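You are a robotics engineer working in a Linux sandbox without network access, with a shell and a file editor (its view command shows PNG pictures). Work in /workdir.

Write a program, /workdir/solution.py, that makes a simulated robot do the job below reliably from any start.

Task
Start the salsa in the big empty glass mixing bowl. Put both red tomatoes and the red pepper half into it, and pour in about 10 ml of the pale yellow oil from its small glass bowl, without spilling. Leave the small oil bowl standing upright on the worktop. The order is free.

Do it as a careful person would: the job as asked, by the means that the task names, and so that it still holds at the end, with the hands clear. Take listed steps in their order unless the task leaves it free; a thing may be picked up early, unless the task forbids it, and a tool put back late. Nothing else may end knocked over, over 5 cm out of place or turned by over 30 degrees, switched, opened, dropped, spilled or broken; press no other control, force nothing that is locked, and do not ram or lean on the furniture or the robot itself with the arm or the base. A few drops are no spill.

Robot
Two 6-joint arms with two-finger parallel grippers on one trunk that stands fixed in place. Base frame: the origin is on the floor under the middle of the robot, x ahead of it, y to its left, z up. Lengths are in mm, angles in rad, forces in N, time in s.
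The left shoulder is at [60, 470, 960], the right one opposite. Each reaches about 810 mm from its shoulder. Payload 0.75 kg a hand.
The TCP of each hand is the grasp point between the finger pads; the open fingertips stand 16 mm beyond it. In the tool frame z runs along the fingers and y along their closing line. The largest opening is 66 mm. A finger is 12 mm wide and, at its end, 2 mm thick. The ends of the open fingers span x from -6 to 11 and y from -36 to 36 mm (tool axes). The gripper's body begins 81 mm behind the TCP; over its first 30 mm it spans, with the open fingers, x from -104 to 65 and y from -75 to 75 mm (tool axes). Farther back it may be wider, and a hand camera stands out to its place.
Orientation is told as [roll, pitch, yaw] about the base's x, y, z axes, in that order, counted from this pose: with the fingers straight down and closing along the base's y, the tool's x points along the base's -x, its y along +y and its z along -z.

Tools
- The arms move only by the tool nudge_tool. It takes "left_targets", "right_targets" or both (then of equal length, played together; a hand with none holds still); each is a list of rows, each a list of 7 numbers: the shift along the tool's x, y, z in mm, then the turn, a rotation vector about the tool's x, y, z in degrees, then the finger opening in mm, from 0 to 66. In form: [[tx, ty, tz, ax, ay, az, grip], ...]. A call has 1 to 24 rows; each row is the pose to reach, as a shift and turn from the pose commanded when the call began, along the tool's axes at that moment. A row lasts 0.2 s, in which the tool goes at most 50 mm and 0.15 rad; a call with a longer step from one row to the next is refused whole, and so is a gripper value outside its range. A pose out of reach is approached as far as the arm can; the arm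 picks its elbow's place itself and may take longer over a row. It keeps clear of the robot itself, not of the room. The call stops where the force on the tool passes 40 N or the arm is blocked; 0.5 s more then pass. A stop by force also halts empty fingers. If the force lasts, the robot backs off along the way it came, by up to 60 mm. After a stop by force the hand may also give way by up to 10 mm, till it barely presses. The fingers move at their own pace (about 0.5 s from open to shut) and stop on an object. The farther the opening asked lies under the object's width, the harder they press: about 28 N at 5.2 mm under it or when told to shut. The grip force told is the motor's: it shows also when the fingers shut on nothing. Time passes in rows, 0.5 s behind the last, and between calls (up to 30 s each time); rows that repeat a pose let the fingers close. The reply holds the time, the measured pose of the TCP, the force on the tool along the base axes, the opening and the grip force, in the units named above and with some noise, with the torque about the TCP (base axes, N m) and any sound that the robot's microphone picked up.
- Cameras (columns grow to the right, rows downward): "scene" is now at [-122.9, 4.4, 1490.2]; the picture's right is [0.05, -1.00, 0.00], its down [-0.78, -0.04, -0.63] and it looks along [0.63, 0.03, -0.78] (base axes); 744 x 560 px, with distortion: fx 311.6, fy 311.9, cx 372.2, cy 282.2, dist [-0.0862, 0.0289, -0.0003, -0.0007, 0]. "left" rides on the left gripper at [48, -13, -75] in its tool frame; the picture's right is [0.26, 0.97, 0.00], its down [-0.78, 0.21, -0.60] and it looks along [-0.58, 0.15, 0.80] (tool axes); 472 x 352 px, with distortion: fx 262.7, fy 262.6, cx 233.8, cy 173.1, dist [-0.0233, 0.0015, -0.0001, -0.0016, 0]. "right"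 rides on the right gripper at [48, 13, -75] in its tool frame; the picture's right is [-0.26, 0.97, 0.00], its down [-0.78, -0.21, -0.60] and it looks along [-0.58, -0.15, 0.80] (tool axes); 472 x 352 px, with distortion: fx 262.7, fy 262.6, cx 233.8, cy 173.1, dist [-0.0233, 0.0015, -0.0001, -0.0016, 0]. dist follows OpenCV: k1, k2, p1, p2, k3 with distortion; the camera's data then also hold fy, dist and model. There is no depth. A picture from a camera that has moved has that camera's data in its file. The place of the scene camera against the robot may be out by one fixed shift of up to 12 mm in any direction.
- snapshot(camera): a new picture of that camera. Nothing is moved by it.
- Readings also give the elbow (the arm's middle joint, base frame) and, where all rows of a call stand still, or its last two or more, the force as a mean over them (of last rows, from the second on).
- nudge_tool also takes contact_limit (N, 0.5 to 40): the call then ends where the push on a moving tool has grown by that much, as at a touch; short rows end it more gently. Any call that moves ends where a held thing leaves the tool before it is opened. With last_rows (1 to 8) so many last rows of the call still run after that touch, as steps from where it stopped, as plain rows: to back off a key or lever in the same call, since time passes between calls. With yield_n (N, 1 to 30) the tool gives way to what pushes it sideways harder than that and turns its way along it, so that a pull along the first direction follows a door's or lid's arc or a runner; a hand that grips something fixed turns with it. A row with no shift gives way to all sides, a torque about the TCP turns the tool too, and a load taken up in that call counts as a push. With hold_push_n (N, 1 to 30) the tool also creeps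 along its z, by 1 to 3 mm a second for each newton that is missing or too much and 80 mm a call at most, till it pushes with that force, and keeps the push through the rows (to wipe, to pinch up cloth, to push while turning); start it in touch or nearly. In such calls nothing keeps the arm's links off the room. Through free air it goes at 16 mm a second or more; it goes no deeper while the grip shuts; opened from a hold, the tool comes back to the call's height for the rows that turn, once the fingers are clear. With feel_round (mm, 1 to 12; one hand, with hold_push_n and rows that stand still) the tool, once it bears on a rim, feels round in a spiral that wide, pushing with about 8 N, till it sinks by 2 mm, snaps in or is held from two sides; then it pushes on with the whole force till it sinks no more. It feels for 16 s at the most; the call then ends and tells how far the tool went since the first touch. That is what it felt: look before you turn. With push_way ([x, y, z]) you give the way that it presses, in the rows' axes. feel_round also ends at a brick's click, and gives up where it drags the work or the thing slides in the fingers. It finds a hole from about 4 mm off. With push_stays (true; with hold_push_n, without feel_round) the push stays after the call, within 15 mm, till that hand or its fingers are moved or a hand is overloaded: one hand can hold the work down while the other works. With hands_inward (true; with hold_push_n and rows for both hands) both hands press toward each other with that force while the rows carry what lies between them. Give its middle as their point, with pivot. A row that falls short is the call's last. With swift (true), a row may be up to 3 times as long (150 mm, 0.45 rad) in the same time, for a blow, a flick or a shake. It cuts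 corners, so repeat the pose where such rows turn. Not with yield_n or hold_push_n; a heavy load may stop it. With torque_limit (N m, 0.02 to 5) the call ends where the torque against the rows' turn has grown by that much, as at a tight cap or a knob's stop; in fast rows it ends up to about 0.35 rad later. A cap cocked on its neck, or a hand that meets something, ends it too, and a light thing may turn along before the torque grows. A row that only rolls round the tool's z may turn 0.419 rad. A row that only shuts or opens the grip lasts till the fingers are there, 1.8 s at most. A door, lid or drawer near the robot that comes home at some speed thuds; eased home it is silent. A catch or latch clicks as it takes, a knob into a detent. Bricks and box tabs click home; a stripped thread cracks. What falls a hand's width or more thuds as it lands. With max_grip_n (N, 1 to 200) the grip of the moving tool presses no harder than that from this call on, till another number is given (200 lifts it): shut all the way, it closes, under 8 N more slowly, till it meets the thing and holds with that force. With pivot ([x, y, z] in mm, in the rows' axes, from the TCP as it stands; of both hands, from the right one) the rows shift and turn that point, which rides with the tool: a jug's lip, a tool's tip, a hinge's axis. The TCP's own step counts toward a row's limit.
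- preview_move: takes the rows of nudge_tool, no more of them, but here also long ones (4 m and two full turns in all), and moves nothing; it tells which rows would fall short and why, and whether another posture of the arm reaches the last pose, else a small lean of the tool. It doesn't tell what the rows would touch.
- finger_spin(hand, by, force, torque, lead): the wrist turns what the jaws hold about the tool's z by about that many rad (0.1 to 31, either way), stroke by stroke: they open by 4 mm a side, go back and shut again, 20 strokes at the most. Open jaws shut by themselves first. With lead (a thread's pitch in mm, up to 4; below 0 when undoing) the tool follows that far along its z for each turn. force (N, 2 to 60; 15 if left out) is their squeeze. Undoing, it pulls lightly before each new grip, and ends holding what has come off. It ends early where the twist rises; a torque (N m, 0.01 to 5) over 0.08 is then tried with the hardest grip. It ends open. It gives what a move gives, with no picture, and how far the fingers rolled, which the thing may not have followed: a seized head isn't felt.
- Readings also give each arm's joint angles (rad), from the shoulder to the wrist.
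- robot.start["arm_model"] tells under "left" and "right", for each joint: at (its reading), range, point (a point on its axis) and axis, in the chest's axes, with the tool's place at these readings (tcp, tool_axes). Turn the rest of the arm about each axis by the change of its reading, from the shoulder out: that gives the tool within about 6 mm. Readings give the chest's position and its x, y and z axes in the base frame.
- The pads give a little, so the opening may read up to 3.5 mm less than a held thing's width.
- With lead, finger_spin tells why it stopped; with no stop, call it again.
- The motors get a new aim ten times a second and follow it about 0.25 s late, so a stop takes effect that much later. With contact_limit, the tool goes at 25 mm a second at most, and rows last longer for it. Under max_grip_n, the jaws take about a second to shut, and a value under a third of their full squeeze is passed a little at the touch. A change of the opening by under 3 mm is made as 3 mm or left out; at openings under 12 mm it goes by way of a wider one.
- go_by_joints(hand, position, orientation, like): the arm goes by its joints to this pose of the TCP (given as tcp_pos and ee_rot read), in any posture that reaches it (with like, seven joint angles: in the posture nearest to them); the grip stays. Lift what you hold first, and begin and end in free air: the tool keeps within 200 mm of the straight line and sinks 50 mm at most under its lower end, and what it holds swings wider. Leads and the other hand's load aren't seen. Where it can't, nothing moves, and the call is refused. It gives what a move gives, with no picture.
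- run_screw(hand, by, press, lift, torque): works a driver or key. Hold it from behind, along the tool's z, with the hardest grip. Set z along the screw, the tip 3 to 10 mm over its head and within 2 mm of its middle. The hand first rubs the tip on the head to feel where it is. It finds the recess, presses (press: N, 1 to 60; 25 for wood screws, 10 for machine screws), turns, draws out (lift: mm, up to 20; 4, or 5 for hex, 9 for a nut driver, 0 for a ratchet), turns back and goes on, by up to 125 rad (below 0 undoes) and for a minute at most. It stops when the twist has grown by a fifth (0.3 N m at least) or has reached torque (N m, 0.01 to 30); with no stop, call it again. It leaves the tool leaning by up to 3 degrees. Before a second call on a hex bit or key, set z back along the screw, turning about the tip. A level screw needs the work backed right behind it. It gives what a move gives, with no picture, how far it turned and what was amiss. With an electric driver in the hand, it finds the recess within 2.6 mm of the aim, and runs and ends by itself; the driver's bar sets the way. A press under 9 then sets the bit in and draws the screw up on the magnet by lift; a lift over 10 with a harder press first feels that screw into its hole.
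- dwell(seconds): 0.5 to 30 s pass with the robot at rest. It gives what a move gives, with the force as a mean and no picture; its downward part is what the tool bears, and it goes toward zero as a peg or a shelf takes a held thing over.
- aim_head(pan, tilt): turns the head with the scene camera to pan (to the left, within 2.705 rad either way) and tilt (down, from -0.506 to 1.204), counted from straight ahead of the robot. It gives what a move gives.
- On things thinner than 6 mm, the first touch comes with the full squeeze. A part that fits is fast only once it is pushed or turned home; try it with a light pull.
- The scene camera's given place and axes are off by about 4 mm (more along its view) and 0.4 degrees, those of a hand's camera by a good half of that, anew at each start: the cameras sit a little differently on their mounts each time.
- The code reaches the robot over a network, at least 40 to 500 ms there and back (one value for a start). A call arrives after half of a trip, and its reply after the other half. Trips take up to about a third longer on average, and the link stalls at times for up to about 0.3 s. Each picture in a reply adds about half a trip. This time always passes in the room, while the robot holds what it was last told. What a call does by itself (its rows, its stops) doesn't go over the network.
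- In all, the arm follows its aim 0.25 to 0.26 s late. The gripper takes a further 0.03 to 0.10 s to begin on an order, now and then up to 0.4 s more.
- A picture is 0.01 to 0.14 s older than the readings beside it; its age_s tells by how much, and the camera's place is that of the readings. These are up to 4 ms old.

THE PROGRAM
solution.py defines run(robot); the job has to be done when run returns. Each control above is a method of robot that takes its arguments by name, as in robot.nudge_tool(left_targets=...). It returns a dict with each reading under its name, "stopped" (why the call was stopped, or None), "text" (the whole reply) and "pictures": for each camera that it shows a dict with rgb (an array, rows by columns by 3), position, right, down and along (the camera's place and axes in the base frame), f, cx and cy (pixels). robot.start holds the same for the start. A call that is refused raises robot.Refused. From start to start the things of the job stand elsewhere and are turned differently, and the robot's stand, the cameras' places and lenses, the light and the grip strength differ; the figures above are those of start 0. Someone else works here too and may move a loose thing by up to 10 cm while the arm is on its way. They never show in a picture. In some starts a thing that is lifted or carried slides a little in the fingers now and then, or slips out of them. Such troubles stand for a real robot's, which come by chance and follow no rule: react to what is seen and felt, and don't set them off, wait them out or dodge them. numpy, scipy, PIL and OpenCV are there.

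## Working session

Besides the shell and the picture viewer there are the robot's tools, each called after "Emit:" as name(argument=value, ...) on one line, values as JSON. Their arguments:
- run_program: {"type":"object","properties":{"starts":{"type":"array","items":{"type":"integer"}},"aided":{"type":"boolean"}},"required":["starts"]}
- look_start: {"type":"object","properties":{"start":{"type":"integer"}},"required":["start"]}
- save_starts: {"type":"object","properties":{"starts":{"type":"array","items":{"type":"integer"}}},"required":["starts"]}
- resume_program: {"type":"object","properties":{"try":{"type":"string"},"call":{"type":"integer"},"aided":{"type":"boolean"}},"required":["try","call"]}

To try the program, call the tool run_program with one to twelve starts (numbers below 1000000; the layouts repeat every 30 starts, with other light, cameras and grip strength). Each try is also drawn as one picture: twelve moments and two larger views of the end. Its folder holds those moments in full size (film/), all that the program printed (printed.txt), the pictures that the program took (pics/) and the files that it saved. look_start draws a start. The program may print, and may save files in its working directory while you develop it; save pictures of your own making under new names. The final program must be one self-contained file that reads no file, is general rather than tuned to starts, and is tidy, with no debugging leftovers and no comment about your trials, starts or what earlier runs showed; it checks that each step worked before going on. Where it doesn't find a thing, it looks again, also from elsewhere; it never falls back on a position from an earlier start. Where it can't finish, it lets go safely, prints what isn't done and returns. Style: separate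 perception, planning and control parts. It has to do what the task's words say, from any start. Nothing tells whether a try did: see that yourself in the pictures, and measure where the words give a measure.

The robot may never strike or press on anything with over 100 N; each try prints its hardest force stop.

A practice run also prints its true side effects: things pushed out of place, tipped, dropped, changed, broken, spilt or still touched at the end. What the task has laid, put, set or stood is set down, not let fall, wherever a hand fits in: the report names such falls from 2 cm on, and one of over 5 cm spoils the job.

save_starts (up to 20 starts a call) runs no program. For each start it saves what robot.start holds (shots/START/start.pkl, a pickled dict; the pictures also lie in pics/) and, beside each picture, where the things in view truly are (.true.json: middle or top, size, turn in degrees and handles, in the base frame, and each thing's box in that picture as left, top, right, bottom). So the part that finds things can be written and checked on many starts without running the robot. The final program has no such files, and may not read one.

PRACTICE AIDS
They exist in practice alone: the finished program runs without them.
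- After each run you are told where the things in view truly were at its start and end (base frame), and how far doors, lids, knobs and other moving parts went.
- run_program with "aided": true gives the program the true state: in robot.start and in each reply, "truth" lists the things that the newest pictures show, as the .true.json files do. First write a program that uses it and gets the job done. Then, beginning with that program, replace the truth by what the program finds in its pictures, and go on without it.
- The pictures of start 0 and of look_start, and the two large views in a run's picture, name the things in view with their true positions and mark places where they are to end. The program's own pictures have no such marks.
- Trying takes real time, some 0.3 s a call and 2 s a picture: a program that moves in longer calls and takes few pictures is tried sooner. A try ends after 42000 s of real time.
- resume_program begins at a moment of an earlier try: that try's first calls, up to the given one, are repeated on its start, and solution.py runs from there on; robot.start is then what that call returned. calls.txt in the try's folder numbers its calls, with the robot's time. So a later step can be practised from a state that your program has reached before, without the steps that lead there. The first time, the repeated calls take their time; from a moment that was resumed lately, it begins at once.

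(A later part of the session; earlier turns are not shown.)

```bash
cd /workdir && cat src/b_view.py src/x_dbg.py; cat ex9.py; cat ex10.py; cat mk.py
```

```text
# ---------------------------------------------------------------- perception: pictures

def blur(image, sigma):
    return cv2.GaussianBlur(image, (0, 0), sigma)


def masked_blur(image, mask, sigma):
    mask = mask.astype(np.float32)
    return blur(image * mask, sigma) / (blur(mask, sigma) + 1e-4)


def plane_grid(low, high, step, z):
    x, y = np.meshgrid(np.arange(low[0], high[0], step), np.arange(low[1], high[1], step), indexing="ij")
    return np.stack([x, y, np.full(x.shape, float(z))], -1)


def peak_offset(before, at, after):
    bend = before - 2 * at + after
    return 0.5 * (before - after) / bend if bend < 0 else 0.0


class View:
    """One picture with its camera's pose."""

    def __init__(self, picture):
        self.rgb = picture["rgb"].astype(np.float32)
        # Greenness against the axis from lamp light to daylight: oil is above the worktop's value, red far below.
        self.tint = np.log(self.rgb + 8) @ np.float32([-0.6, 1.0, -0.4])
        self.grey = np.log(self.rgb.mean(2) + 8)
        axes = np.column_stack([picture["right"], picture["down"], picture["along"]])
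        self.pose = Pose(picture["position"], Rotation.from_matrix(axes).as_matrix())
        self.f = float(picture["f"])
        self.K = np.array([[self.f, 0, picture["cx"]], [0, picture.get("fy", self.f), picture["cy"]], [0, 0, 1]])
        self.dist = np.array(picture.get("dist", np.zeros(5)), float)
        smooth = blur(self.rgb.max(2), 2)
        lit = smooth > 0.42 * np.percentile(smooth, 85)
        self.free = cv2.erode(lit.astype(np.uint8), np.ones((5, 5), np.uint8)).astype(np.float32)

    def project(self, points):
        c = self.pose.inner(points)
        x, y = (np.clip(c[..., i] / np.maximum(c[..., 2], 1e-6), -2, 2) for i in (0, 1))
        k1, k2, p1, p2, k3 = self.dist
        r2 = x * x + y * y
        gain = 1 + r2 * (k1 + r2 * (k2 + r2 * k3))
        u = x * gain + 2 * p1 * x * y + p2 * (r2 + 2 * x * x)
        v = y * gain + 2 * p2 * x * y + p1 * (r2 + 2 * y * y)
        return np.stack([self.K[0, 0] * u + self.K[0, 2], self.K[1, 1] * v + self.K[1, 2]], -1)

    def rays(self, pixels):
        pixels = np.asarray(pixels, float)
        flat = cv2.undistortPointsIter(pixels.reshape(-1, 1, 2), self.K, self.dist, None, None, (3, 30, 1e-9))
        flat = flat.reshape(pixels.shape)
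        return unit(np.concatenate([flat, np.ones_like(flat[..., :1])], -1) @ self.pose.R.T)

    def on_plane(self, pixels, z):
        rays = self.rays(pixels)
        return self.pose.p + rays * (z - self.pose.p[2]) / np.minimum(rays[..., 2:], -1e-6)

    def sample(self, image, points, method=cv2.INTER_LINEAR):
        """The image's values at a two-dimensional array of points; 0 outside the picture."""
        pixels = self.project(points).astype(np.float32)
        return cv2.remap(image, pixels[..., 0], pixels[..., 1], method, borderMode=cv2.BORDER_CONSTANT)

    def shows(self, points):
        """Which points lie in the picture and not behind the robot's dark parts."""
        return self.sample(self.free, points) > 0.99


class Worktop:
    """A map of the worktop's speckle, in which a hand's camera finds its true pose."""

    STEP, HALF = 1.5, 16

    def __init__(self, view):
        self.points = plane_grid((120, -850), (1150, 850), self.STEP, TOP)
        self.known = view.shows(self.points)
        self.grain = self.grain_of(view.sample(view.grey, self.points, cv2.INTER_CUBIC), self.known, 0.5)

    @staticmethod
    def grain_of(grey, mask, fine):
        band = masked_blur(grey, mask, fine) - masked_blur(grey, mask, 3)
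        band /= np.sqrt(masked_blur(band * band, mask, 9) + 1e-5)
        return (np.clip(band, -2.5, 2.5) * mask).astype(np.float32)

    def matches(self, view, search, avoid):
        """Pairs of points: where the view's pose puts a patch of speckle, and where the map has it."""
        height = view.pose.p[2] - TOP
        far = 2.4 * height + 60
        middle = (view.pose.p[:2] - self.points[0, 0, :2]) / self.STEP
        i0, j0 = np.maximum(middle - far / self.STEP, 0).astype(int)
        i1, j1 = np.maximum(middle + far / self.STEP, 0).astype(int)
        points, grain = self.points[i0:i1, j0:j1], self.grain[i0:i1, j0:j1]
        half, edge = self.HALF, self.HALF + search
        if min(grain.shape) <= 2 * edge:
            return np.zeros((0, 3)), np.zeros((0, 3))
        rays = points - view.pose.p
        mask = view.shows(points) & (norm(rays) < far) & self.known[i0:i1, j0:j1]
        for centre, radius in avoid:
            mask &= norm(np.cross(unit(rays), centre - view.pose.p)) > radius
        grey = blur(view.grey, max(0.5, 0.5 * self.STEP * view.f / height))
        seen = self.grain_of(view.sample(grey, points), mask, 1.0)
        filled = cv2.boxFilter(mask.astype(np.float32), -1, (2 * half + 1,) * 2)
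        stride = int(np.clip(np.sqrt(mask.sum() / 300), 6, 30))
        here, there = [], []
        for i in range(edge, seen.shape[0] - edge, stride):
            for j in range(edge, seen.shape[1] - edge, stride):
                if filled[i, j] < 0.7:
                    continue
                fit = cv2.matchTemplate(grain[i - edge:i + edge + 1, j - edge:j + edge + 1],
                                        seen[i - half:i + half + 1, j - half:j + half + 1], cv2.TM_CCORR_NORMED)
                a, b = np.unravel_index(fit.argmax(), fit.shape)
                if 0 < min(a, b) and max(a, b) < 2 * search and fit[a, b] > (0.3 if search > 10 else 0.45):
                    shift = [a + peak_offset(*fit[a - 1:a + 2, b]) - search,
                             b + peak_offset(*fit[a, b - 1:b + 2]) - search, 0]
                    here.append(points[i, j])
                    there.append(points[i, j] + self.STEP * np.array(shift))
        return np.reshape(here, (-1, 3)), np.reshape(there, (-1, 3))

    def locate(self, view, rough, avoid=()):
        """Corrects the view's pose. Returns the correction's covariance, or None with the pose unchanged."""
        given = view.pose
        for search, tolerance in ([(36, 3.5)] if rough else []) + [(7, 1.5), (3, 1.0)]:
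            here, there = self.matches(view, search, avoid)
            good = cv2.findHomography(here[:, :2], there[:, :2], cv2.RANSAC, tolerance)[1] if len(here) > 15 else None
            if good is None or good.sum() < 15:
                view.pose = given
                return None
            good = good.ravel() > 0
            rays, there = view.pose.inner(here[good]), there[good]

            def misses(x):
                p, world = given.p + x[:3], rays @ (turn(x[3:]) @ given.R).T
                hits = p + world * (TOP - p[2]) / world[:, 2:]
                return np.r_[(hits - there)[:, :2].ravel() / 0.5, x[:3] / 20, x[3:] / 0.1]

            fit = least_squares(misses, np.zeros(6), loss="soft_l1", x_scale=[1, 1, 1, 0.005, 0.005, 0.005])
            view.pose = Pose(given.p + fit.x[:3], turn(fit.x[3:]) @ given.R)
        return 12 * np.linalg.inv(fit.jac.T @ fit.jac)


def fingertips(view, camera_on_tool, mirror):
    """Pairs of an open fingertip's place on the tool and the pixel at which the picture shows it."""
    outlines = np.array([[(14.9, -42, -10.5), (8.2, -33.2, 16), (-0.7, -33.2, 16), (-12.6, -37, -6)],
                         [(14.5, 42, -8.9), (8.7, 33.4, 16), (-1.1, 33, 16), (-11.8, 37, -24.1)]]) * [1, mirror, 1]
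    half, search = 28, 16
    dark = np.clip((np.log(0.5 * np.percentile(view.rgb.mean(2), 85) + 8) - view.grey) / 0.5 + 0.5, 0, 1)
    pairs = []
    for outline in outlines:
        tip = outline[1:3].mean(0)
        pixels = view.project(view.pose.outer(camera_on_tool.inner(np.vstack([outline, tip]))))
        u, v = np.round(pixels[4]).astype(int)
        shape = np.zeros((8 * (2 * half + 1),) * 2, np.float32)
        cv2.fillPoly(shape, [np.round((pixels[:4] - (u, v) + half + 0.5) * 8 - 0.5).astype(np.int32)], 1.0)
        shape = cv2.resize(shape, None, fx=1 / 8, fy=1 / 8, interpolation=cv2.INTER_AREA)
        window = cv2.getRectSubPix(dark.astype(np.float32), (2 * (half + search) + 1,) * 2, (float(u), float(v)))
        fit = cv2.matchTemplate(window, shape, cv2.TM_CCOEFF_NORMED)
        a, b = np.unravel_index(fit.argmax(), fit.shape)
        if fit[a, b] > 0.85 and 0 < min(a, b) and max(a, b) < 2 * search:
            shift = [b + peak_offset(*fit[a, b - 1:b + 2]) - search, a + peak_offset(*fit[a - 1:a + 2, b]) - search]
            pairs.append((tip, pixels[4] + shift))
    return pairs


class Calibration:
    """A Kalman filter for the gap between an arm's readings and its pose on the worktop's map.

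    Its state: six joint offsets, the map's shift, turn and scale, and the shift and turn of the camera on its mount.
    """

    SPREAD = np.r_[0.02, 0.01, 0.01, 0.05, 0.05, 0.03, [10.0] * 3, [0.007] * 3, 0.015, 1.6, 1.6, 3.0, [0.004] * 3]
    DRIFT = np.r_[[0.001] * 6, [0.8] * 3, [0.0] * 10]
    NOISE = np.r_[[0.4] * 3, [0.0015] * 3]
    MIDDLE = np.array([450.0, 0.0, TOP])

    def __init__(self, chain, mount):
        self.chain, self.mount = chain, mount
        self.x, self.cov, self.count = np.zeros(19), np.diag(self.SPREAD ** 2), 0

    def on_map(self, pose):
        R = turn(self.x[9:12])
        return Pose(self.MIDDLE + self.x[6:9] + self.scale() * R @ (pose.p - self.MIDDLE), R @ pose.R)

    def tool(self, q):
        return self.on_map(self.chain.forward(q + self.x[:6])[0])

    def shoulder(self):
        return self.on_map(Pose(self.chain.shoulder, np.eye(3))).p

    def scale(self):
        return 1 + self.x[12]

    def reach(self):
        return self.chain.reach * self.scale()

    def joints(self, pose, q=None):
        """The readings (near q, if given) at which the tool truly has this pose, or None."""
        R = turn(self.x[9:12]).T
        plain = Pose(self.MIDDLE + R @ (pose.p - self.MIDDLE - self.x[6:9]) / self.scale(), R @ pose.R)
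        q = self.chain.posture(plain) if q is None else self.chain.inverse(plain, q + self.x[:6])
        return None if q is None else q - self.x[:6]

    def camera_on_tool(self):
        return self.mount @ Pose(self.x[13:16], turn(self.x[16:19]))

    def camera(self, q):
        return self.tool(q) @ self.camera_on_tool()

    def learn(self, q, seen, seen_cov):
        expected = self.camera(q)
        _, axes, points = self.chain.forward(q + self.x[:6])
        lever, none = expected.p - self.MIDDLE, np.zeros((3, 3))
        H = np.block([[np.cross(axes, expected.p - points).T, np.eye(3), np.cross(np.eye(3), lever).T,
                       lever[:, None], expected.R, none],
                      [axes.T, none, np.eye(3), np.zeros((3, 1)), none, expected.R]])
        miss = np.r_[seen.p - expected.p, turn_of(seen.R @ expected.R.T)]
        self.cov = self.cov + np.diag(self.DRIFT ** 2)
        self.update(H, miss, seen_cov + np.diag(self.NOISE ** 2))
        self.count += 1

    def learn_fingertip(self, view, tip, pixel):
        def shown(x):
            return view.project(view.pose.outer((self.mount @ Pose(x[:3], turn(x[3:]))).inner(tip)))

        H = np.zeros((2, 19))
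        H[:, 13:] = np.column_stack([(shown(self.x[13:] + step) - shown(self.x[13:])) / 1e-4 for step in 1e-4 * np.eye(6)])
        self.update(H, pixel - shown(self.x[13:]), np.eye(2) * 1.2 ** 2)

    def update(self, H, miss, noise):
        gain = self.cov @ H.T @ np.linalg.inv(H @ self.cov @ H.T + noise)
        self.x, self.cov = self.x + gain @ miss, (np.eye(19) - gain @ H) @ self.cov


import pickle, time, traceback
np.set_printoptions(suppress=True, precision=2, linewidth=200)
LOG=[]; CALLS=[]
class Rec:
    def __init__(s,r): s.r=r; s.start=r.start; s.Refused=r.Refused; s.n=0; s.t=0; s.truth=r.start.get('truth')
    def __getattr__(s,name):
        f=getattr(s.r,name)
        def g(**kw):
            if s.n>int(LIMIT): raise KeyboardInterrupt('too many calls')
            rep=f(**kw); s.n+=1; s.t=rep.get('t',s.t)
            if 'truth' in rep: s.truth=rep['truth']
            if name in('nudge_tool','dwell'):
                s.rep=rep; CALLS.append((s.n,name,kw,{k:v for k,v in rep.items() if k not in('pictures','text','truth')}))
                for line in rep['text'].split('\n'):
                    if line and not line.startswith(('t:','left_','right_','chest','head','left joints','right joints','truth')) and 'stops so far' not in line: print('  [%d] TEXT'%s.n,line[:120])
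            if name=='snapshot': s.pic=rep['pictures'][kw['camera']]
            return rep
        return g
LIMIT=400
def PR(p): return (p.p,p.R)
def keep(robot,tag,view,**kw):
    LOG.append(dict(tag=tag,n=robot.n,t=robot.t,pic=robot.pic,pose=PR(view.pose),truth=robot.truth,**kw))
def caller():
    return '/'.join(f.name for f in traceback.extract_stack()[:-2] if f.name in vars(Job) and f.name not in('repeat',))
_go,_look,_scene,_take,_let,_update=Arm.go,Arm.look,Survey.from_head,Arm.take,Arm.let_go,Survey.update
def go(arm,*poses,**kw):
    n=arm.robot.n; _go(arm,*poses,**kw); a=arm.pose; b=poses[-1]; r=arm.robot.rep
    print('[%d %.0fs] go'%(arm.robot.n,arm.robot.t),caller().split('/')[-1],arm.side[0],b.p.round(),'lean %.2f'%np.arccos(-b.R[2,2]),'sp %.0f'%arm.planner.spare_reach(a),'calls',arm.robot.n-n,'err',(a.p-b.p).round(1),np.degrees(turn_of(a.R@b.R.T)).round(1),'w',arm.width,'F %.0f'%norm(np.array(r[arm.side+'_contact_force'])))
def look(arm,W):
    e=arm.calibration.camera(arm.q); v=_look(arm,W)
    print('[%d] look'%arm.robot.n,arm.side[0],v.located,'upd',(v.pose.p-e.p).round(1),np.degrees(turn_of(v.pose.R@e.R.T)).round(1),'scale %.4f+-%.4f'%(arm.calibration.scale(),arm.calibration.cov[12,12]**.5))
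    keep(arm.robot,caller(),v,side=arm.side,tool=PR(arm.pose),q=arm.q,width=arm.width,x=arm.calibration.x.copy(),located=v.located,holds=arm.holds,shape=arm.grasp.shape if arm.holds else None)
    return v
def scene(s):
    v=_scene(s); keep(s.robot,'scene '+caller(),v,side='scene'); return v
def take(arm,*a):
    try: _take(arm,*a)
    finally: print('[%d] TAKE'%arm.robot.n,a[0],arm.width,arm.robot.rep[arm.side+'_finger_force'])
def let(arm,o):
    w=arm.width; _let(arm,o); print('[%d] LETGO'%arm.robot.n,w,'->',arm.width)
def update(s,*a,**k):
    r=_update(s,*a,**k); print('   survey',r,'bowl',None if s.bowl is None else s.bowl[:2],'oil',None if s.oil is None else s.oil[:2].round(),[(t.kind[:3],*map(int,t.centre[:2].round())) for t in s.vegetables]); return r
Arm.go,Arm.look,Survey.from_head,Arm.take,Arm.let_go,Survey.update=go,look,scene,take,let,update
def spy(name,show=lambda r,a:r,owner=None):
    f=getattr(owner,name) if owner else globals()[name]
    def g(*a,**k):
        r=f(*a,**k); print('  ',name,None if r is None else show(r,a)); return r
    if owner: setattr(owner,name,g)
    else: globals()[name]=g
spy('measure_oil',lambda r,a:'%s %.2f ml share %.2f'%(r[0][:2],oil_volume(r[1]/a[2]),r[2])); spy('vegetable_shift'); spy('bowl_contents',lambda r,a:(r[0],[b[:2] for b in r[1]])); spy('pouring_tilt',lambda r,a:np.degrees(r))
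spy('release',lambda r,a:'fall %.0f at %s'%(r.fall,(r.pose.outer(a[3]).mean(0)-a[1].bowl).round()),Planner)
_run=run
def run(robot):
    robot=Rec(robot)
    try: _run(robot)
    except KeyboardInterrupt as e: print(e)
    finally: pickle.dump((robot.start,LOG),open('log.pkl','wb')); pickle.dump(CALLS,open('calls.pkl','wb'))

LIMIT=160
def peek(arm,tag):
    v=View(arm.robot.snapshot(camera=arm.side)['pictures'][arm.side]); v.pose=arm.calibration.camera(arm.q)
    keep(arm.robot,'peek '+tag,v,side=arm.side,tool=PR(arm.pose),q=arm.q,width=arm.width,x=arm.calibration.x.copy(),cam=PR(arm.calibration.camera_on_tool()))
    print('PEEK',tag,arm.width)
_take2=Arm.take
def take2(arm,*a):
    _take2(arm,*a); peek(arm,'taken')
Arm.take=take2
def tip_oil_bowl(self, arm, held):
    LOG.append(dict(tag='held',n=0,held=PR(held))); peek(arm,'lifted')
    pour = self.enter_bowl(arm, lambda: planned(
        arm.planner.pour(self.room(without=self.survey.oil), arm.pose, held, self.pouring_tilt()), "pour"))
    tilt = self.pouring_tilt(); LOG.append(dict(tag='pour',n=0,tilt=tilt,spout=PR(pour.spout),direction=pour.direction,lip=pour.lip)); peek(arm,'17')
    arm.go(*pour.tilting(0.3, tilt), step=5, swing=0.026)
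    self.robot.dwell(seconds=4.5); peek(arm,'full'); self.tipped=True
    arm.go(*arm.rest_of(pour.tilting(tilt, 0.3)), step=5, swing=0.03); peek(arm,'back')
Job.tip_oil_bowl=tip_oil_bowl
def _run(robot):
    job=Job(robot); job.repeat(job.get_bearings,2)
    job.repeat(job.pour_oil,4)
    print('POURED',job.oil_poured(),[round(job.oil_in_bowl(k),1) for k in range(len(job.oil_radii))])

LIMIT=400
def _run(robot):
    global print
    job=Job(robot); job.repeat(job.get_bearings,2)
    arm=job.oil_arm=job.arms[0]; foot=job.gauge_oil(arm); held=job.pinch_oil_bowl(arm,foot)
    say=print; print=lambda *a,**k:None
    H=arm.pose.shifted([-25,0,0]); spout=held@Pose(np.zeros(3),turn(UP*(bearing(held.inner(PAD))+1.9)))
    S=H@spout; pour=Pour(spout,bearing(S.R[:,0]),S.outer([SMALL_RIM,0,SMALL_HEIGHT])); H=pour.pose(0)
    def gauge():
        arm.go(H.shifted(-10*UP),H.shifted(8*UP),H,step=6)
        v=View(robot.snapshot(camera='right')['pictures']['right']); v.pose=arm.calibration.camera(arm.q)
        keep(robot,'g',v,side='right',tool=PR(arm.pose))
        f=(arm.pose@held).p; v.pose=v.pose.shifted(UP*(TOP-f[2])); sc=arm.calibration.scale()
        r=measure_oil(v,at_height(f,TOP+15),sc)
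        return '-' if r is None else '%.1f'%oil_volume(r[1]/sc)
    def wait(s): robot.dwell(seconds=s)
    def tilt(): arm.go(*pour.tilting(0,.35),step=5,swing=.026); arm.go(*pour.tilting(.35,0),step=5,swing=.03)
    kinds=dict(base=lambda:None,
      tilt1=lambda:(wait(.5),tilt()),
      nudge=lambda:(wait(.5),arm.go(H.shifted(3*UP),step=10),wait(.5)),
      up=lambda:(wait(.5),arm.go(H.shifted(40*UP),step=10),wait(.5)),
      side=lambda:(wait(4),arm.go(H.shifted([-40,40,0]),step=15)),
      tilt4=lambda:(wait(4),tilt()),
      hold=lambda:(arm.go(*pour.tilting(0,.5),step=5,swing=.03),wait(4),arm.go(*pour.tilting(.5,0),step=5,swing=.03)))
    out=['first '+gauge()]
    for name,f in kinds.items():
        line=name
        for _ in range(3): f(); line+=' '+gauge()
        out.append(line)
    print=say
    for line in out: print(line)
# mk.py run item...  (item: call number, dN dwell, s snapshot)
import pickle,sys
C={n:(name,kw) for n,name,kw,rep in pickle.load(open('runs/'+sys.argv[1]+'/calls.pkl','rb'))}
L=[('dwell',dict(seconds=float(a[1:]))) if a[0]=='d' else ('snapshot',dict(camera='right')) if a=='s' else C[int(a)] for a in sys.argv[2:]]
open('solution.py','w').write('L=%r\ndef run(robot):\n    for name,kw in L: getattr(robot,name)(**kw)\n'%L)
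```

View /workdir/start0/pics/000_scene.png

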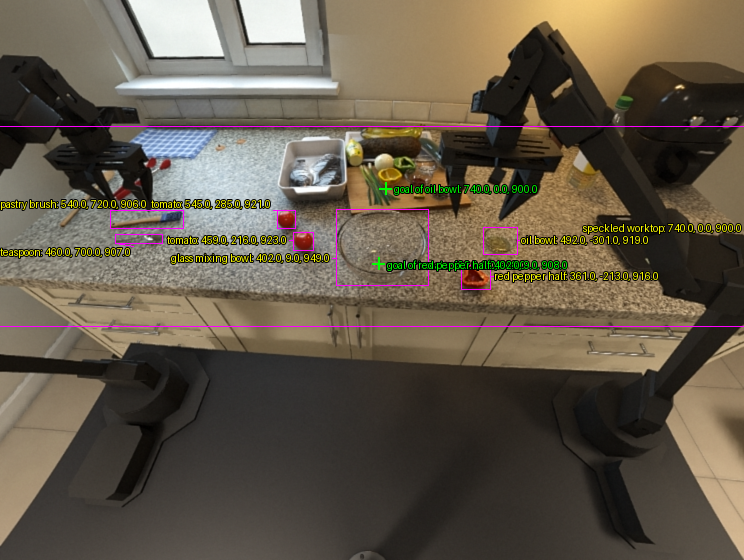

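```bash
cd /workdir && ls runs | tail -70 | tr '\n' ' '; cat t41.py; cat t49.py; cat ld.py; cat show.py; ls runs/047_start46; ls runs/047_start46/film; cat runs/047_start46/printed.txt | cut -c1-170 | head -90
```

```text
014_start0 015_start8 016_start0 016_start3 016_start8 017_start8 018_start8 019_start8 020_start8 021_start8 022_start8 023_start8 024_start22 024_start3 024_start8 026_start0 026_start22 027_start22 028_start22 029_start22 030_start22 031_start22 032_start22 033_start22 034_start22 035_start22 036_start22 037_start0 037_start14 037_start22 037_start27 037_start3 037_start8 038_start22 039_start0 040_start0 041_start0 042_start0 042_start22 042_start3 042_start30 042_start33 042_start35 042_start37 042_start41 042_start46 042_start49 043_start0 044_start0 045_start0 046_start0 047_start0 047_start22 047_start37 047_start41 047_start46 047_start49 048_start49 049_start49 050_start49 051_start49 052_start49 053_start49 054_start49 055_start49 056_start49 057_start49 058_start49 059_start46 059_start49 from ld import *
ims=[]
for s in sys.argv[3:]:
    start,log=load('runs/%s_start%s'%(sys.argv[1],s))
    for e in log:
        if e['tag'] in ['peek '+t for t in sys.argv[2].split(',')]:
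            im=bgr(view_of(e))[0:230,0:330]; im=cv2.resize(im,None,fx=1.35,fy=1.35,interpolation=cv2.INTER_CUBIC)
            ims.append(label(np.uint8(255*(im/255.)**.8),s+' '+e['tag']))
tile(ims,len(sys.argv[2].split(',')))
from ld import *
ims=[]
for run in sys.argv[2:]:
  for f in sorted(glob.glob('runs/'+run+'/pics/*right.png')):
    im=cv2.imread(f)[0:210,20:320]; im=cv2.resize(im,None,fx=1.45,fy=1.45,interpolation=cv2.INTER_CUBIC)
    ims.append(label(np.uint8(255*(im/255.)**.8),run[:3]+' '+f[-13:-10]))
tile(ims,int(sys.argv[1]))
import pickle,sys,os,glob
for f in sorted(glob.glob('/workdir/src/[a-d]_*.py')): exec(open(f).read())
np.set_printoptions(suppress=True,linewidth=200,precision=2)
def load(run):
    start,log=pickle.load(open(run+'/log.pkl','rb'))
    return start,log
def view_of(e):
    v=View(e['pic']); 
    if e['pose']: v.pose=Pose(*e['pose'])
    return v
def bgr(v): return np.uint8(v.rgb[:,:,::-1]).copy()
def tile(ims,cols,out='v/m.png'):
    H=max(i.shape[0] for i in ims); W=max(i.shape[1] for i in ims)
    ims=[i if i.ndim==3 else cv2.cvtColor(i,cv2.COLOR_GRAY2BGR) for i in ims]
    ims=[cv2.copyMakeBorder(i,0,H-i.shape[0],0,W-i.shape[1],0) for i in ims]
    while len(ims)%cols: ims.append(np.zeros_like(ims[0]))
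    cv2.imwrite(out,np.vstack([np.hstack(ims[i:i+cols]) for i in range(0,len(ims),cols)]))
def label(im,s): cv2.putText(im,str(s),(4,16),0,.5,(0,255,0),1); return im
from ld import *
import re
# show.py run scale cols regex
start,log=load(sys.argv[1]); sc=float(sys.argv[2])
tile([label(cv2.resize(e['pic']['rgb'][:,:,::-1].copy(),None,fx=sc,fy=sc,interpolation=cv2.INTER_CUBIC if sc>1 else cv2.INTER_AREA),f"{e['n']} {e['tag']}") for e in log if "pic" in e and re.search(sys.argv[4],f"{e['n']} {e['tag']}")],int(sys.argv[3]))
calls.pkl
calls.txt
film
film.png
log.pkl
pics
printed.txt
solution.py
00_0s.png
01_13s.png
02_27s.png
03_45s.png
04_59s.png
05_78s.png
06_90s.png
07_100s.png
08_124s.png
09_145s.png
10_175s.png
11_182s.png
[1 3s] go park r [ 300. -470. 1160.] lean 0.00 sp 140 calls 1 err [-2.4 -2.8  1.4] [ 0.8 -0.4  0. ] w 66.1 F 13
[4] look r True upd [-11.6  -6.1  -0.8] [ 3.2 -2.4 -1.9] scale 1.0066+-0.0115
[5] look l True upd [-11.3  -6.    1.8] [ 0.3 -1.8  0.5] scale 0.9996+-0.0116
   survey True bowl [ 422. -116.] oil [ 438. -422.] [('tom', 463, 44), ('tom', 494, 200), ('pep', 493, -295)]
[7 12s] go look_at r [ 458. -419. 1038.] lean 0.30 sp 62 calls 1 err [-1.7  4.8  0.3] [ 0.2 -0.1 -0.2] w 66.1 F 20
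[8] look r True upd [-4.8  2.8  0.4] [-0.1 -0.1  0. ] scale 0.9963+-0.0057
   survey True bowl [ 422. -116.] oil [ 434. -418.] [('pep', 499, -304), ('tom', 463, 44), ('tom', 493, 200)]
   measure_oil [ 437.23 -421.77] 28.42 ml share 0.99
[10 15s] go look_at r [ 457. -419. 1038.] lean 0.30 sp 56 calls 1 err [0.6 2.1 0.6] [-0.  -0.   0.4] w 66.1 F 19
[11] look r True upd [ 0.2  0.1 -0.9] [ 0. -0.  0.] scale 0.9963+-0.0056
   survey True bowl [ 422. -116.] oil [ 438. -422.] [('pep', 502, -306), ('tom', 462, 44), ('tom', 493, 200)]
   measure_oil [ 437.48 -421.5 ] 27.94 ml share 1.00
   pouring_tilt 41.97699053032065
[13 19s] go pinch_oil_bowl r [ 420. -372. 1037.] lean 0.30 sp 132 calls 1 err [ 1.3  1.3 -3.5] [ 0.4  0.1 -0.1] w 21.8 F 15
[15 23s] go pinch_oil_bowl r [ 420. -372.  976.] lean 0.30 sp 164 calls 2 err [-0.9  0.9 -1.1] [ 0.4  0.1 -0.3] w 21.8 F 7
[16] look r True upd [1.5 0.2 1.8] [-0.1 -0.   0.3] scale 0.9937+-0.0045
   measure_oil [ 436.48 -421.2 ] 28.80 ml share 0.67
[19 28s] go pinch_oil_bowl r [ 425. -383.  938.] lean 0.30 sp 180 calls 3 err [ 0.6 -0.5 -0.3] [-0.2  0.1  0. ] w 21.8 F 7
[20] look r True upd [0.8 0.  0.6] [-0.1 -0.   0.1] scale 0.9934+-0.0044
   measure_oil [ 436.51 -421.1 ] 28.48 ml share 0.50
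[21] TAKE oil bowl 3.4 28.0
PEEK taken 3.4
[23 33s] go pinch_oil_bowl r [ 425. -383.  950.] lean 0.30 sp 176 calls 1 err [-0.6 -0.3 -1.4] [-0.1  0.4  0.2] w 3.4 F 3
[24 36s] go pinch_oil_bowl r [ 425. -383. 1056.] lean 0.30 sp 122 calls 1 err [-0.4 -1.8  0.5] [ 0.1 -0.1 -0.3] w 3.4 F 5
PEEK lifted 3.4
   pouring_tilt 41.567642824624635
[27 43s] go enter_bowl r [ 375.  -80. 1057.] lean 0.31 sp 24 calls 2 err [-1.1  0.5  0.1] [-0.6 -0.4 -0.2] w 3.4 F 8
[28] look r True upd [ 2.  -0.1  0.2] [ 0.   0.1 -0. ] scale 0.9929+-0.0032
   survey True bowl [ 422. -116.] oil [ 437. -422.] [('tom', 463, 44), ('tom', 493, 201), ('pep', 493, -294)]
[32 53s] go enter_bowl r [ 389.  -61. 1059.] lean 0.35 sp 48 calls 3 err [ 0.7 -0.2  0.2] [ 0.1 -0.1 -0.1] w 3.4 F 11
   survey True bowl [ 422. -116.] oil [ 437. -422.] [('tom', 463, 44), ('tom', 493, 200), ('pep', 493, -295)]
   pouring_tilt 41.48706204103486
PEEK 17 3.4
[35 59s] go tip_oil_bowl r [ 388.  -72. 1078.] lean 0.67 sp 110 calls 1 err [-0.7 -0.4  1.2] [ 0.1 -0.4 -0. ] w 3.4 F 4
PEEK full 3.4
[38 69s] go tip_oil_bowl r [ 389.  -61. 1059.] lean 0.35 sp 47 calls 1 err [ 0.3 -0.4  3.2] [ 0.3 -0.3 -0. ] w 3.4 F 3
PEEK back 3.4
[40 73s] go put_down r [ 376.  -79. 1057.] lean 0.31 sp 23 calls 1 err [ 0.3  0.5 -2.2] [-0.1  0.2  0.1] w 3.4 F 12
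[42 80s] go put_down r [ 426. -384. 1057.] lean 0.31 sp 121 calls 2 err [-0.8 -0.3  0.7] [ 0.8 -0.  -0. ] w 3.1 F 6
[43] look r True upd [ 0.4 -0.2 -0. ] [-0.1  0.   0. ] scale 0.9929+-0.0029
[45 86s] go put_down r [ 426. -384.  951.] lean 0.31 sp 175 calls 2 err [-0.1  0.4 -1. ] [0.1 0.2 0.1] w 3.1 F 3
[46 88s] go put_down r [ 426. -384.  939.] lean 0.31 sp 179 calls 1 err [0.7 0.9 0.4] [ 0.  -0.1  0.1] w 3.1 F 9
[47] LETGO 3.1 -> 22.1
[48 93s] go put_down r [ 420. -371. 1037.] lean 0.31 sp 132 calls 1 err [-0.3 -1.1 -0.6] [-0.1  0.1  0.1] w 22.1 F 8
[49 95s] go look_at r [ 457. -419. 1038.] lean 0.30 sp 56 calls 1 err [ 0.4 -0.2  0.4] [ 0.3 -0.5 -0.1] w 65.5 F 21
[50] look r True upd [-0.5  0.1 -0.2] [-0.  -0.   0.1] scale 0.9924+-0.0028
   survey True bowl [ 422. -116.] oil [ 436. -422.] [('pep', 503, -307), ('tom', 463, 44), ('tom', 493, 200)]
   measure_oil [ 439.02 -422.52] 21.41 ml share 0.93
[52 99s] go look_at r [ 459. -414. 1034.] lean 0.30 sp 53 calls 1 err [-0.3 -0.3  0.9] [0.1 0.4 0.1] w 65.5 F 14
[53] look r True upd [0.2 0.2 0.5] [-0.1  0.1  0.1] scale 0.9927+-0.0028
   survey True bowl [ 422. -116.] oil [ 436. -424.] [('tom', 463, 44), ('tom', 493, 200), ('pep', 493, -295)]
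   measure_oil [ 438.91 -422.38] 21.65 ml share 0.88
   pouring_tilt 41.4642667544252
[55 103s] go pinch_oil_bowl r [ 422. -373. 1037.] lean 0.30 sp 130 calls 1 err [ 0.4 -0.5  0.7] [-0.1 -0.1 -0. ] w 21.6 F 18
[57 107s] go pinch_oil_bowl r [ 422. -373.  976.] lean 0.30 sp 163 calls 2 err [-0.2  1.4 -0.9] [-0.1 -0.2  0.3] w 21.6 F 6
[58] look r True upd [0.1 0.1 0.4] [-0.  -0.   0.1] scale 0.9928+-0.0027
   measure_oil [ 438.62 -422.46] 21.61 ml share 0.68
[59 110s] go pinch_oil_bowl r [ 426. -384.  938.] lean 0.30 sp 179 calls 1 err [-0.2 -0.4 -0.3] [-0.1  0.2  0.3] w 21.6 F 7
[60] look r True upd [ 0.2 -0.3  0.3] [-0.   0.   0.1] scale 0.9927+-0.0026
   measure_oil [ 438.68 -422.56] 21.82 ml share 0.51
[61] TAKE oil bowl 3.1 25.3
PEEK taken 3.1
[63 115s] go pinch_oil_bowl r [ 426. -384.  950.] lean 0.30 sp 174 calls 1 err [-1.  -0.1 -3.6] [-0.2  0.5  0.2] w 3.1 F 6
[64 118s] go pinch_oil_bowl r [ 426. -384. 1056.] lean 0.30 sp 120 calls 1 err [-0.6  0.3  0.8] [ 0.3 -0.2  0.2] w 3.1 F 2
PEEK lifted 3.1
   pouring_tilt 41.46559898642349
[67 125s] go enter_bowl r [ 374.  -79. 1055.] lean 0.30 sp 24 calls 2 err [-0.8  0.   1.1] [-0.6 -0.4 -0.1] w 3.1 F 8
[68] look r True upd [1.2 0.6 0.1] [-0.1 -0.1 -0. ] scale 0.9929+-0.0023
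   survey True bowl [ 422. -116.] oil [ 439. -422.] [('tom', 463, 44), ('tom', 493, 200), ('pep', 493, -295)]
[71 133s] go enter_bowl r [ 387.  -61. 1057.] lean 0.34 sp 49 calls 2 err [ 0.2 -0.5  0.8] [ 0.2 -0.1 -0.1] w 3.1 F 8
   survey True bowl [ 422. -116.] oil [ 439. -422.] [('tom', 463, 44), ('tom', 494, 201), ('pep', 493, -295)]
   pouring_tilt 41.49409087912133
PEEK 17 3.1
[74 140s] go tip_oil_bowl r [ 386.  -73. 1079.] lean 0.69 sp 115 calls 1 err [ 0.2 -0.7 -1.4] [ 0.   0.1 -0. ] w 3.1 F 10
PEEK full 3.1
[77 150s] go tip_oil_bowl r [ 387.  -61. 1057.] lean 0.34 sp 49 calls 1 err [-0.5 -1.4  1.8] [ 0.1 -0.2 -0.1] w 3.1 F 21
PEEK back 3.1
[79 154s] go put_down r [ 374.  -78. 1056.] lean 0.31 sp 23 calls 1 err [0.  1.  0.9] [ 0.3 -0.1  0. ] w 3.1 F 22
[81 161s] go put_down r [ 426. -384. 1055.] lean 0.30 sp 119 calls 2 err [ 1.2 -0.1  1.5] [ 0.7 -0.   0.1] w 3.1 F 5
[82] look r True upd [ 0.2 -0.   0.2] [ 0.  -0.1  0.1] scale 0.9931+-0.0023
[83 165s] go put_down r [ 426. -384.  949.] lean 0.30 sp 174 calls 1 err [0.5 0.9 1.5] [ 0.1 -0.1 -0. ] w 3.1 F 4
[85 170s] go put_down r [ 426. -384.  937.] lean 0.30 sp 180 calls 2 err [ 0.   1.2 -0.1] [ 0.  -0.1  0.4] w 3.1 F 5
[86] LETGO 3.1 -> 22.1
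[87 175s] go put_down r [ 421. -372. 1037.] lean 0.30 sp 131 calls 1 err [-1.  -1.6  1.9] [-0.   0.   0.1] w 22.1 F 8
[88 177s] go look_at r [ 459. -420. 1038.] lean 0.30 sp 54 calls 1 err [ 1.3 -2.  -2.4] [-0.   0.3 -0.6] w 65.5 F 22
[89] look r True upd [-0.   0.5  0.1] [ 0.  -0.   0.1] scale 0.9928+-0.0022
   survey True bowl [ 422. -116.] oil [ 436. -420.] [('tom', 463, 44), ('tom', 493, 200), ('pep', 493, -295)]
   measure_oil [ 438.85 -421.89] 15.43 ml share 0.88
[91 181s] go look_at r [ 459. -413. 1034.] lean 0.30 sp 55 calls 1 err [-0.4 -0.2 -1. ] [0.1 0.3 0.1] w 65.5 F 15
[92] look r True upd [0.4 0.4 0.6] [-0.1  0.1  0. ] scale 0.9930+-0.0022
```

```bash
cd /workdir && python3 t41.py 047 lifted,17,full,back 46 22 0
```

```text
(no output)
```

View /workdir/v/m.png

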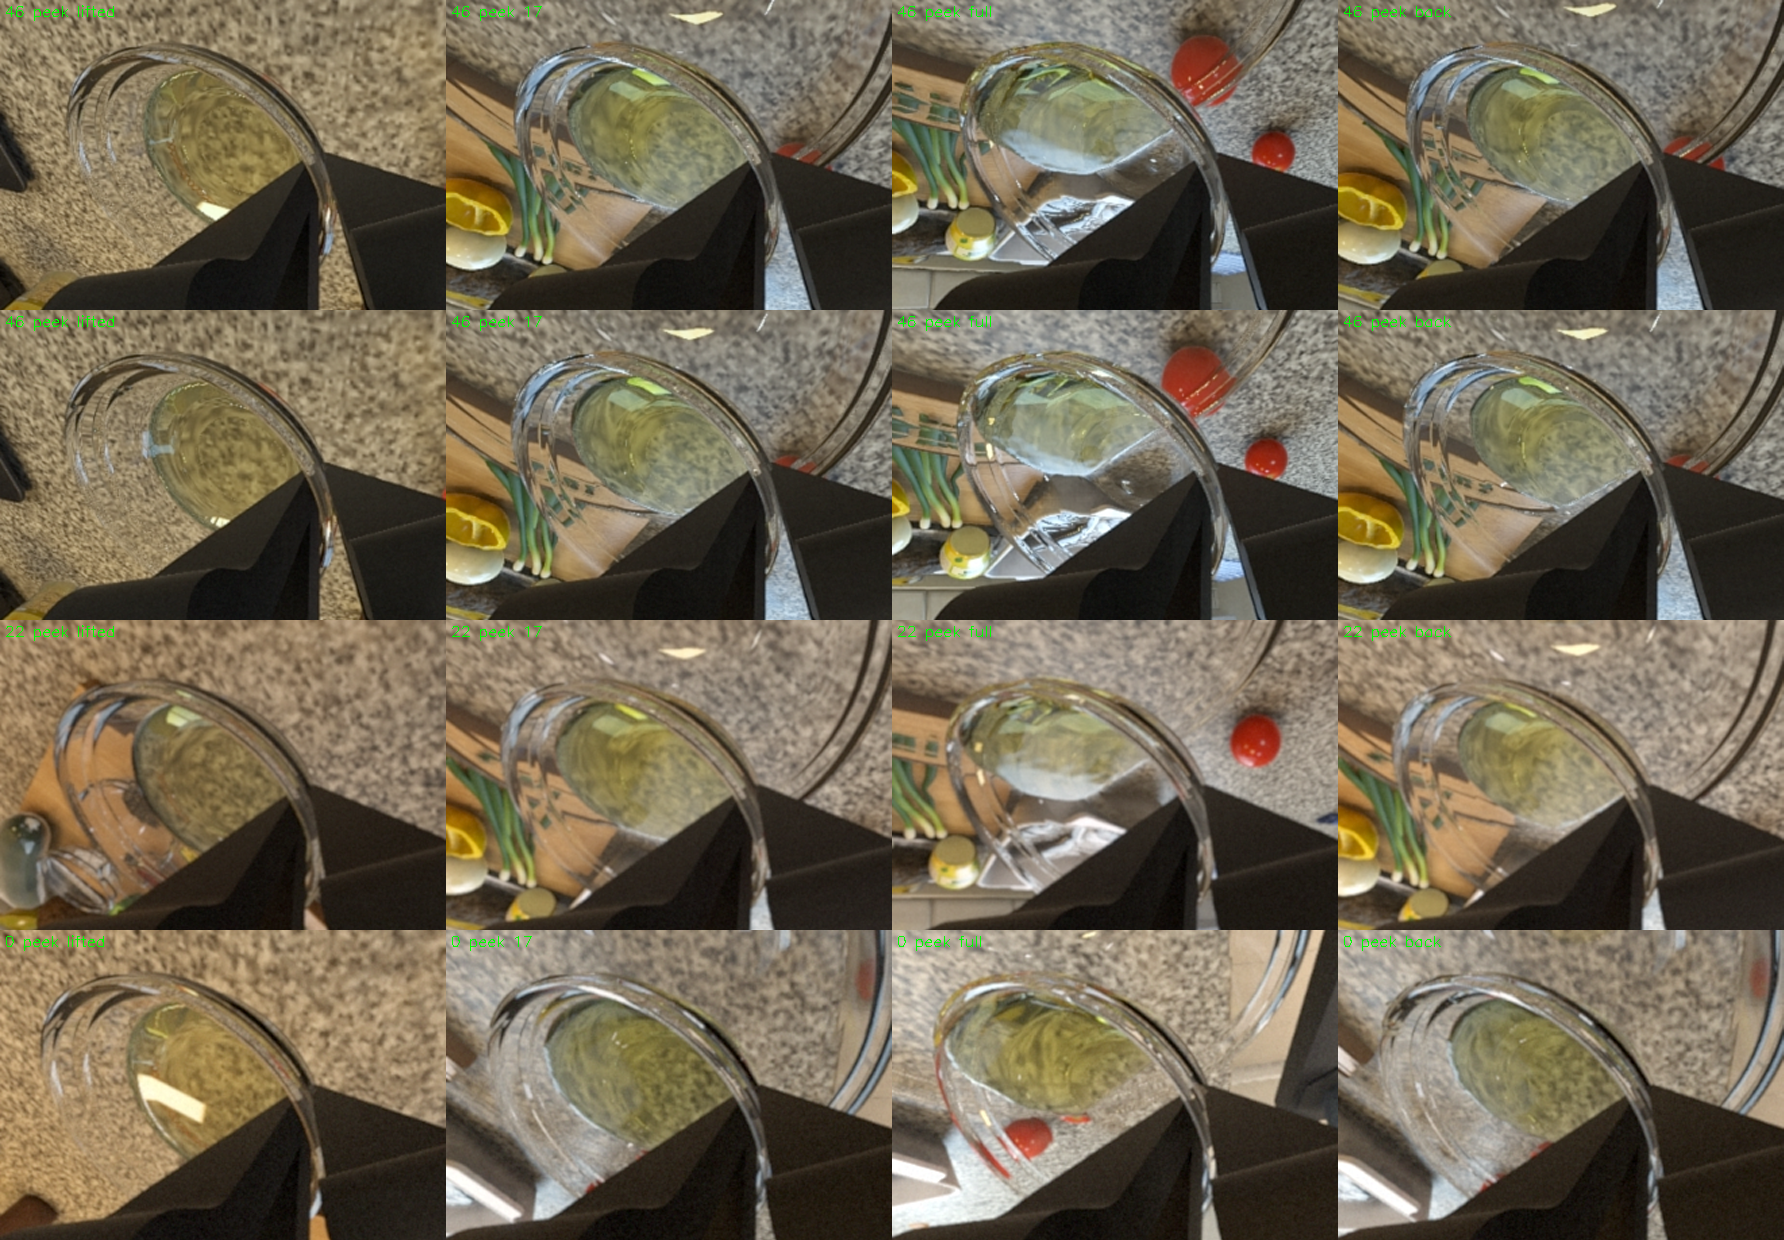

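```bash
cd /workdir && for r in 048 049 050 051 052 053 054 055 056 057 058; do echo "== $r"; tail -n +1 runs/${r}_start49/calls.txt | tail -14 | cut -c1-60 | tr '\n' ';'; echo; done; cat t51.py; python3 t51.py 2>&1 | head -40
```

```text
== 048
21 28.1 s snapshot;22 29.9 s nudge_tool;23 30.2 s snapshot;24 32.7 s nudge_tool;25 36.1 s nudge_tool;26 36.4 s snapshot;27 42.2 s nudge_tool;28 45.4 s nudge_tool;29 45.6 s snapshot;30 46.4 s snapshot;31 50.9 s nudge_tool;32 52.5 s nudge_tool;33 52.7 s snapshot;34 53.4 s snapshot;
== 049
24 32.7 s nudge_tool;25 36.1 s nudge_tool;26 36.4 s snapshot;27 42.2 s nudge_tool;28 45.4 s nudge_tool;29 45.6 s snapshot;30 46.4 s snapshot;31 50.9 s nudge_tool;32 52.5 s nudge_tool;33 52.7 s snapshot;34 53.4 s snapshot;35 58.8 s nudge_tool;36 64.0 s dwell;37 64.3 s snapshot;
== 050
22 29.9 s nudge_tool;23 30.2 s snapshot;24 32.7 s nudge_tool;25 36.1 s nudge_tool;26 36.4 s snapshot;27 42.2 s nudge_tool;28 45.4 s nudge_tool;29 45.6 s snapshot;30 46.4 s snapshot;31 50.9 s nudge_tool;32 52.5 s nudge_tool;33 52.7 s snapshot;34 53.4 s snapshot;35 58.8 s nudge_tool;
== 051
24 32.7 s nudge_tool;25 36.1 s nudge_tool;26 36.4 s snapshot;27 42.2 s nudge_tool;28 45.4 s nudge_tool;29 45.6 s snapshot;30 46.4 s snapshot;31 50.9 s nudge_tool;32 52.5 s nudge_tool;33 52.7 s snapshot;34 53.4 s snapshot;35 58.7 s nudge_tool;36 63.3 s nudge_tool;37 66.7 s nudge_tool;
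== 052
22 29.9 s nudge_tool;23 30.2 s snapshot;24 32.7 s nudge_tool;25 36.1 s nudge_tool;26 36.4 s snapshot;27 42.2 s nudge_tool;28 45.4 s nudge_tool;29 45.6 s snapshot;30 46.4 s snapshot;31 50.9 s nudge_tool;32 52.5 s nudge_tool;33 52.7 s snapshot;34 53.4 s snapshot;35 57.0 s nudge_tool;
== 053
35 53.8 s snapshot;36 59.1 s nudge_tool;37 59.4 s snapshot;38 61.3 s dwell;39 61.5 s snapshot;40 63.4 s dwell;41 63.7 s snapshot;42 65.6 s dwell;43 65.9 s snapshot;44 67.8 s dwell;45 68.0 s snapshot;46 72.7 s nudge_tool;47 73.0 s snapshot;48 76.5 s nudge_tool;
== 054
32 52.5 s nudge_tool;33 52.7 s snapshot;34 53.4 s snapshot;35 58.7 s nudge_tool;36 63.3 s nudge_tool;37 66.7 s nudge_tool;38 72.2 s nudge_tool;39 75.2 s nudge_tool;40 78.8 s nudge_tool;41 81.5 s nudge_tool;42 83.1 s nudge_tool;43 86.1 s nudge_tool;44 89.1 s nudge_tool;45 89.3 s snapshot;
== 055
33 52.7 s snapshot;34 53.4 s snapshot;35 58.8 s nudge_tool;36 60.3 s dwell;37 64.9 s nudge_tool;38 68.2 s nudge_tool;39 73.8 s nudge_tool;40 76.8 s nudge_tool;41 80.4 s nudge_tool;42 83.1 s nudge_tool;43 84.7 s nudge_tool;44 87.7 s nudge_tool;45 90.7 s nudge_tool;46 90.9 s snapshot;
== 056
33 52.7 s snapshot;34 53.4 s snapshot;35 58.7 s nudge_tool;36 61.7 s dwell;37 66.3 s nudge_tool;38 69.6 s nudge_tool;39 75.2 s nudge_tool;40 78.2 s nudge_tool;41 81.7 s nudge_tool;42 84.6 s nudge_tool;43 86.2 s nudge_tool;44 89.2 s nudge_tool;45 92.1 s nudge_tool;46 92.4 s snapshot;
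== 057
33 52.7 s snapshot;34 53.4 s snapshot;35 58.7 s nudge_tool;36 79.5 s dwell;37 84.0 s nudge_tool;38 87.4 s nudge_tool;39 93.0 s nudge_tool;40 96.0 s nudge_tool;41 99.5 s nudge_tool;42 102.3 s nudge_tool;43 103.9 s nudge_tool;44 106.8 s nudge_tool;45 109.8 s nudge_tool;46 110.1 s snapshot;
== 058
40 68.9 s snapshot;41 74.6 s nudge_tool;42 74.8 s snapshot;43 77.9 s nudge_tool;44 78.2 s snapshot;45 81.9 s nudge_tool;46 82.2 s snapshot;47 85.0 s nudge_tool;48 85.3 s snapshot;49 87.0 s nudge_tool;50 87.2 s snapshot;51 90.4 s nudge_tool;52 93.3 s nudge_tool;53 93.6 s snapshot;
from ld import *
np.set_printoptions(precision=1)
for run in sys.argv[1:]:
    start,log=load(run); C=pickle.load(open(run+'/calls.pkl','rb'))
    pours=[e for e in log if e['tag']=='pour']
    def rd(r): return Pose(r['right_tcp_pos'],Rotation.from_euler('xyz',r['right_ee_rot']).as_matrix()@FINGERS_DOWN)
    k=0
    for a,b in zip(C,C[1:]):
        if b[1]=='dwell' and b[2]['seconds']>3:
            sp=Pose(*pours[k]['spout']); F=turn(UP*pours[k]['direction']); k+=1
            A,B=rd(a[3])@sp,rd(b[3])@sp; pt=[22,0,14]
            n=A.R[:,2]; wall=A.R@[-np.sin(.97),0,np.cos(.97)]; d=B.outer(pt)-A.outer(pt)
            print('%-17s'%run[5:],b[0],'dt %.1f'%(b[3]['t']-a[3]['t']),'move fwd/side/up',d@F,'turn mrad',1000*turn_of(B.R@A.R.T)@F,'into floor %.1f wall %.1f'%(d@n,d@wall),'tilt %.1f'%np.degrees(pours[k-1]['tilt']))
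```

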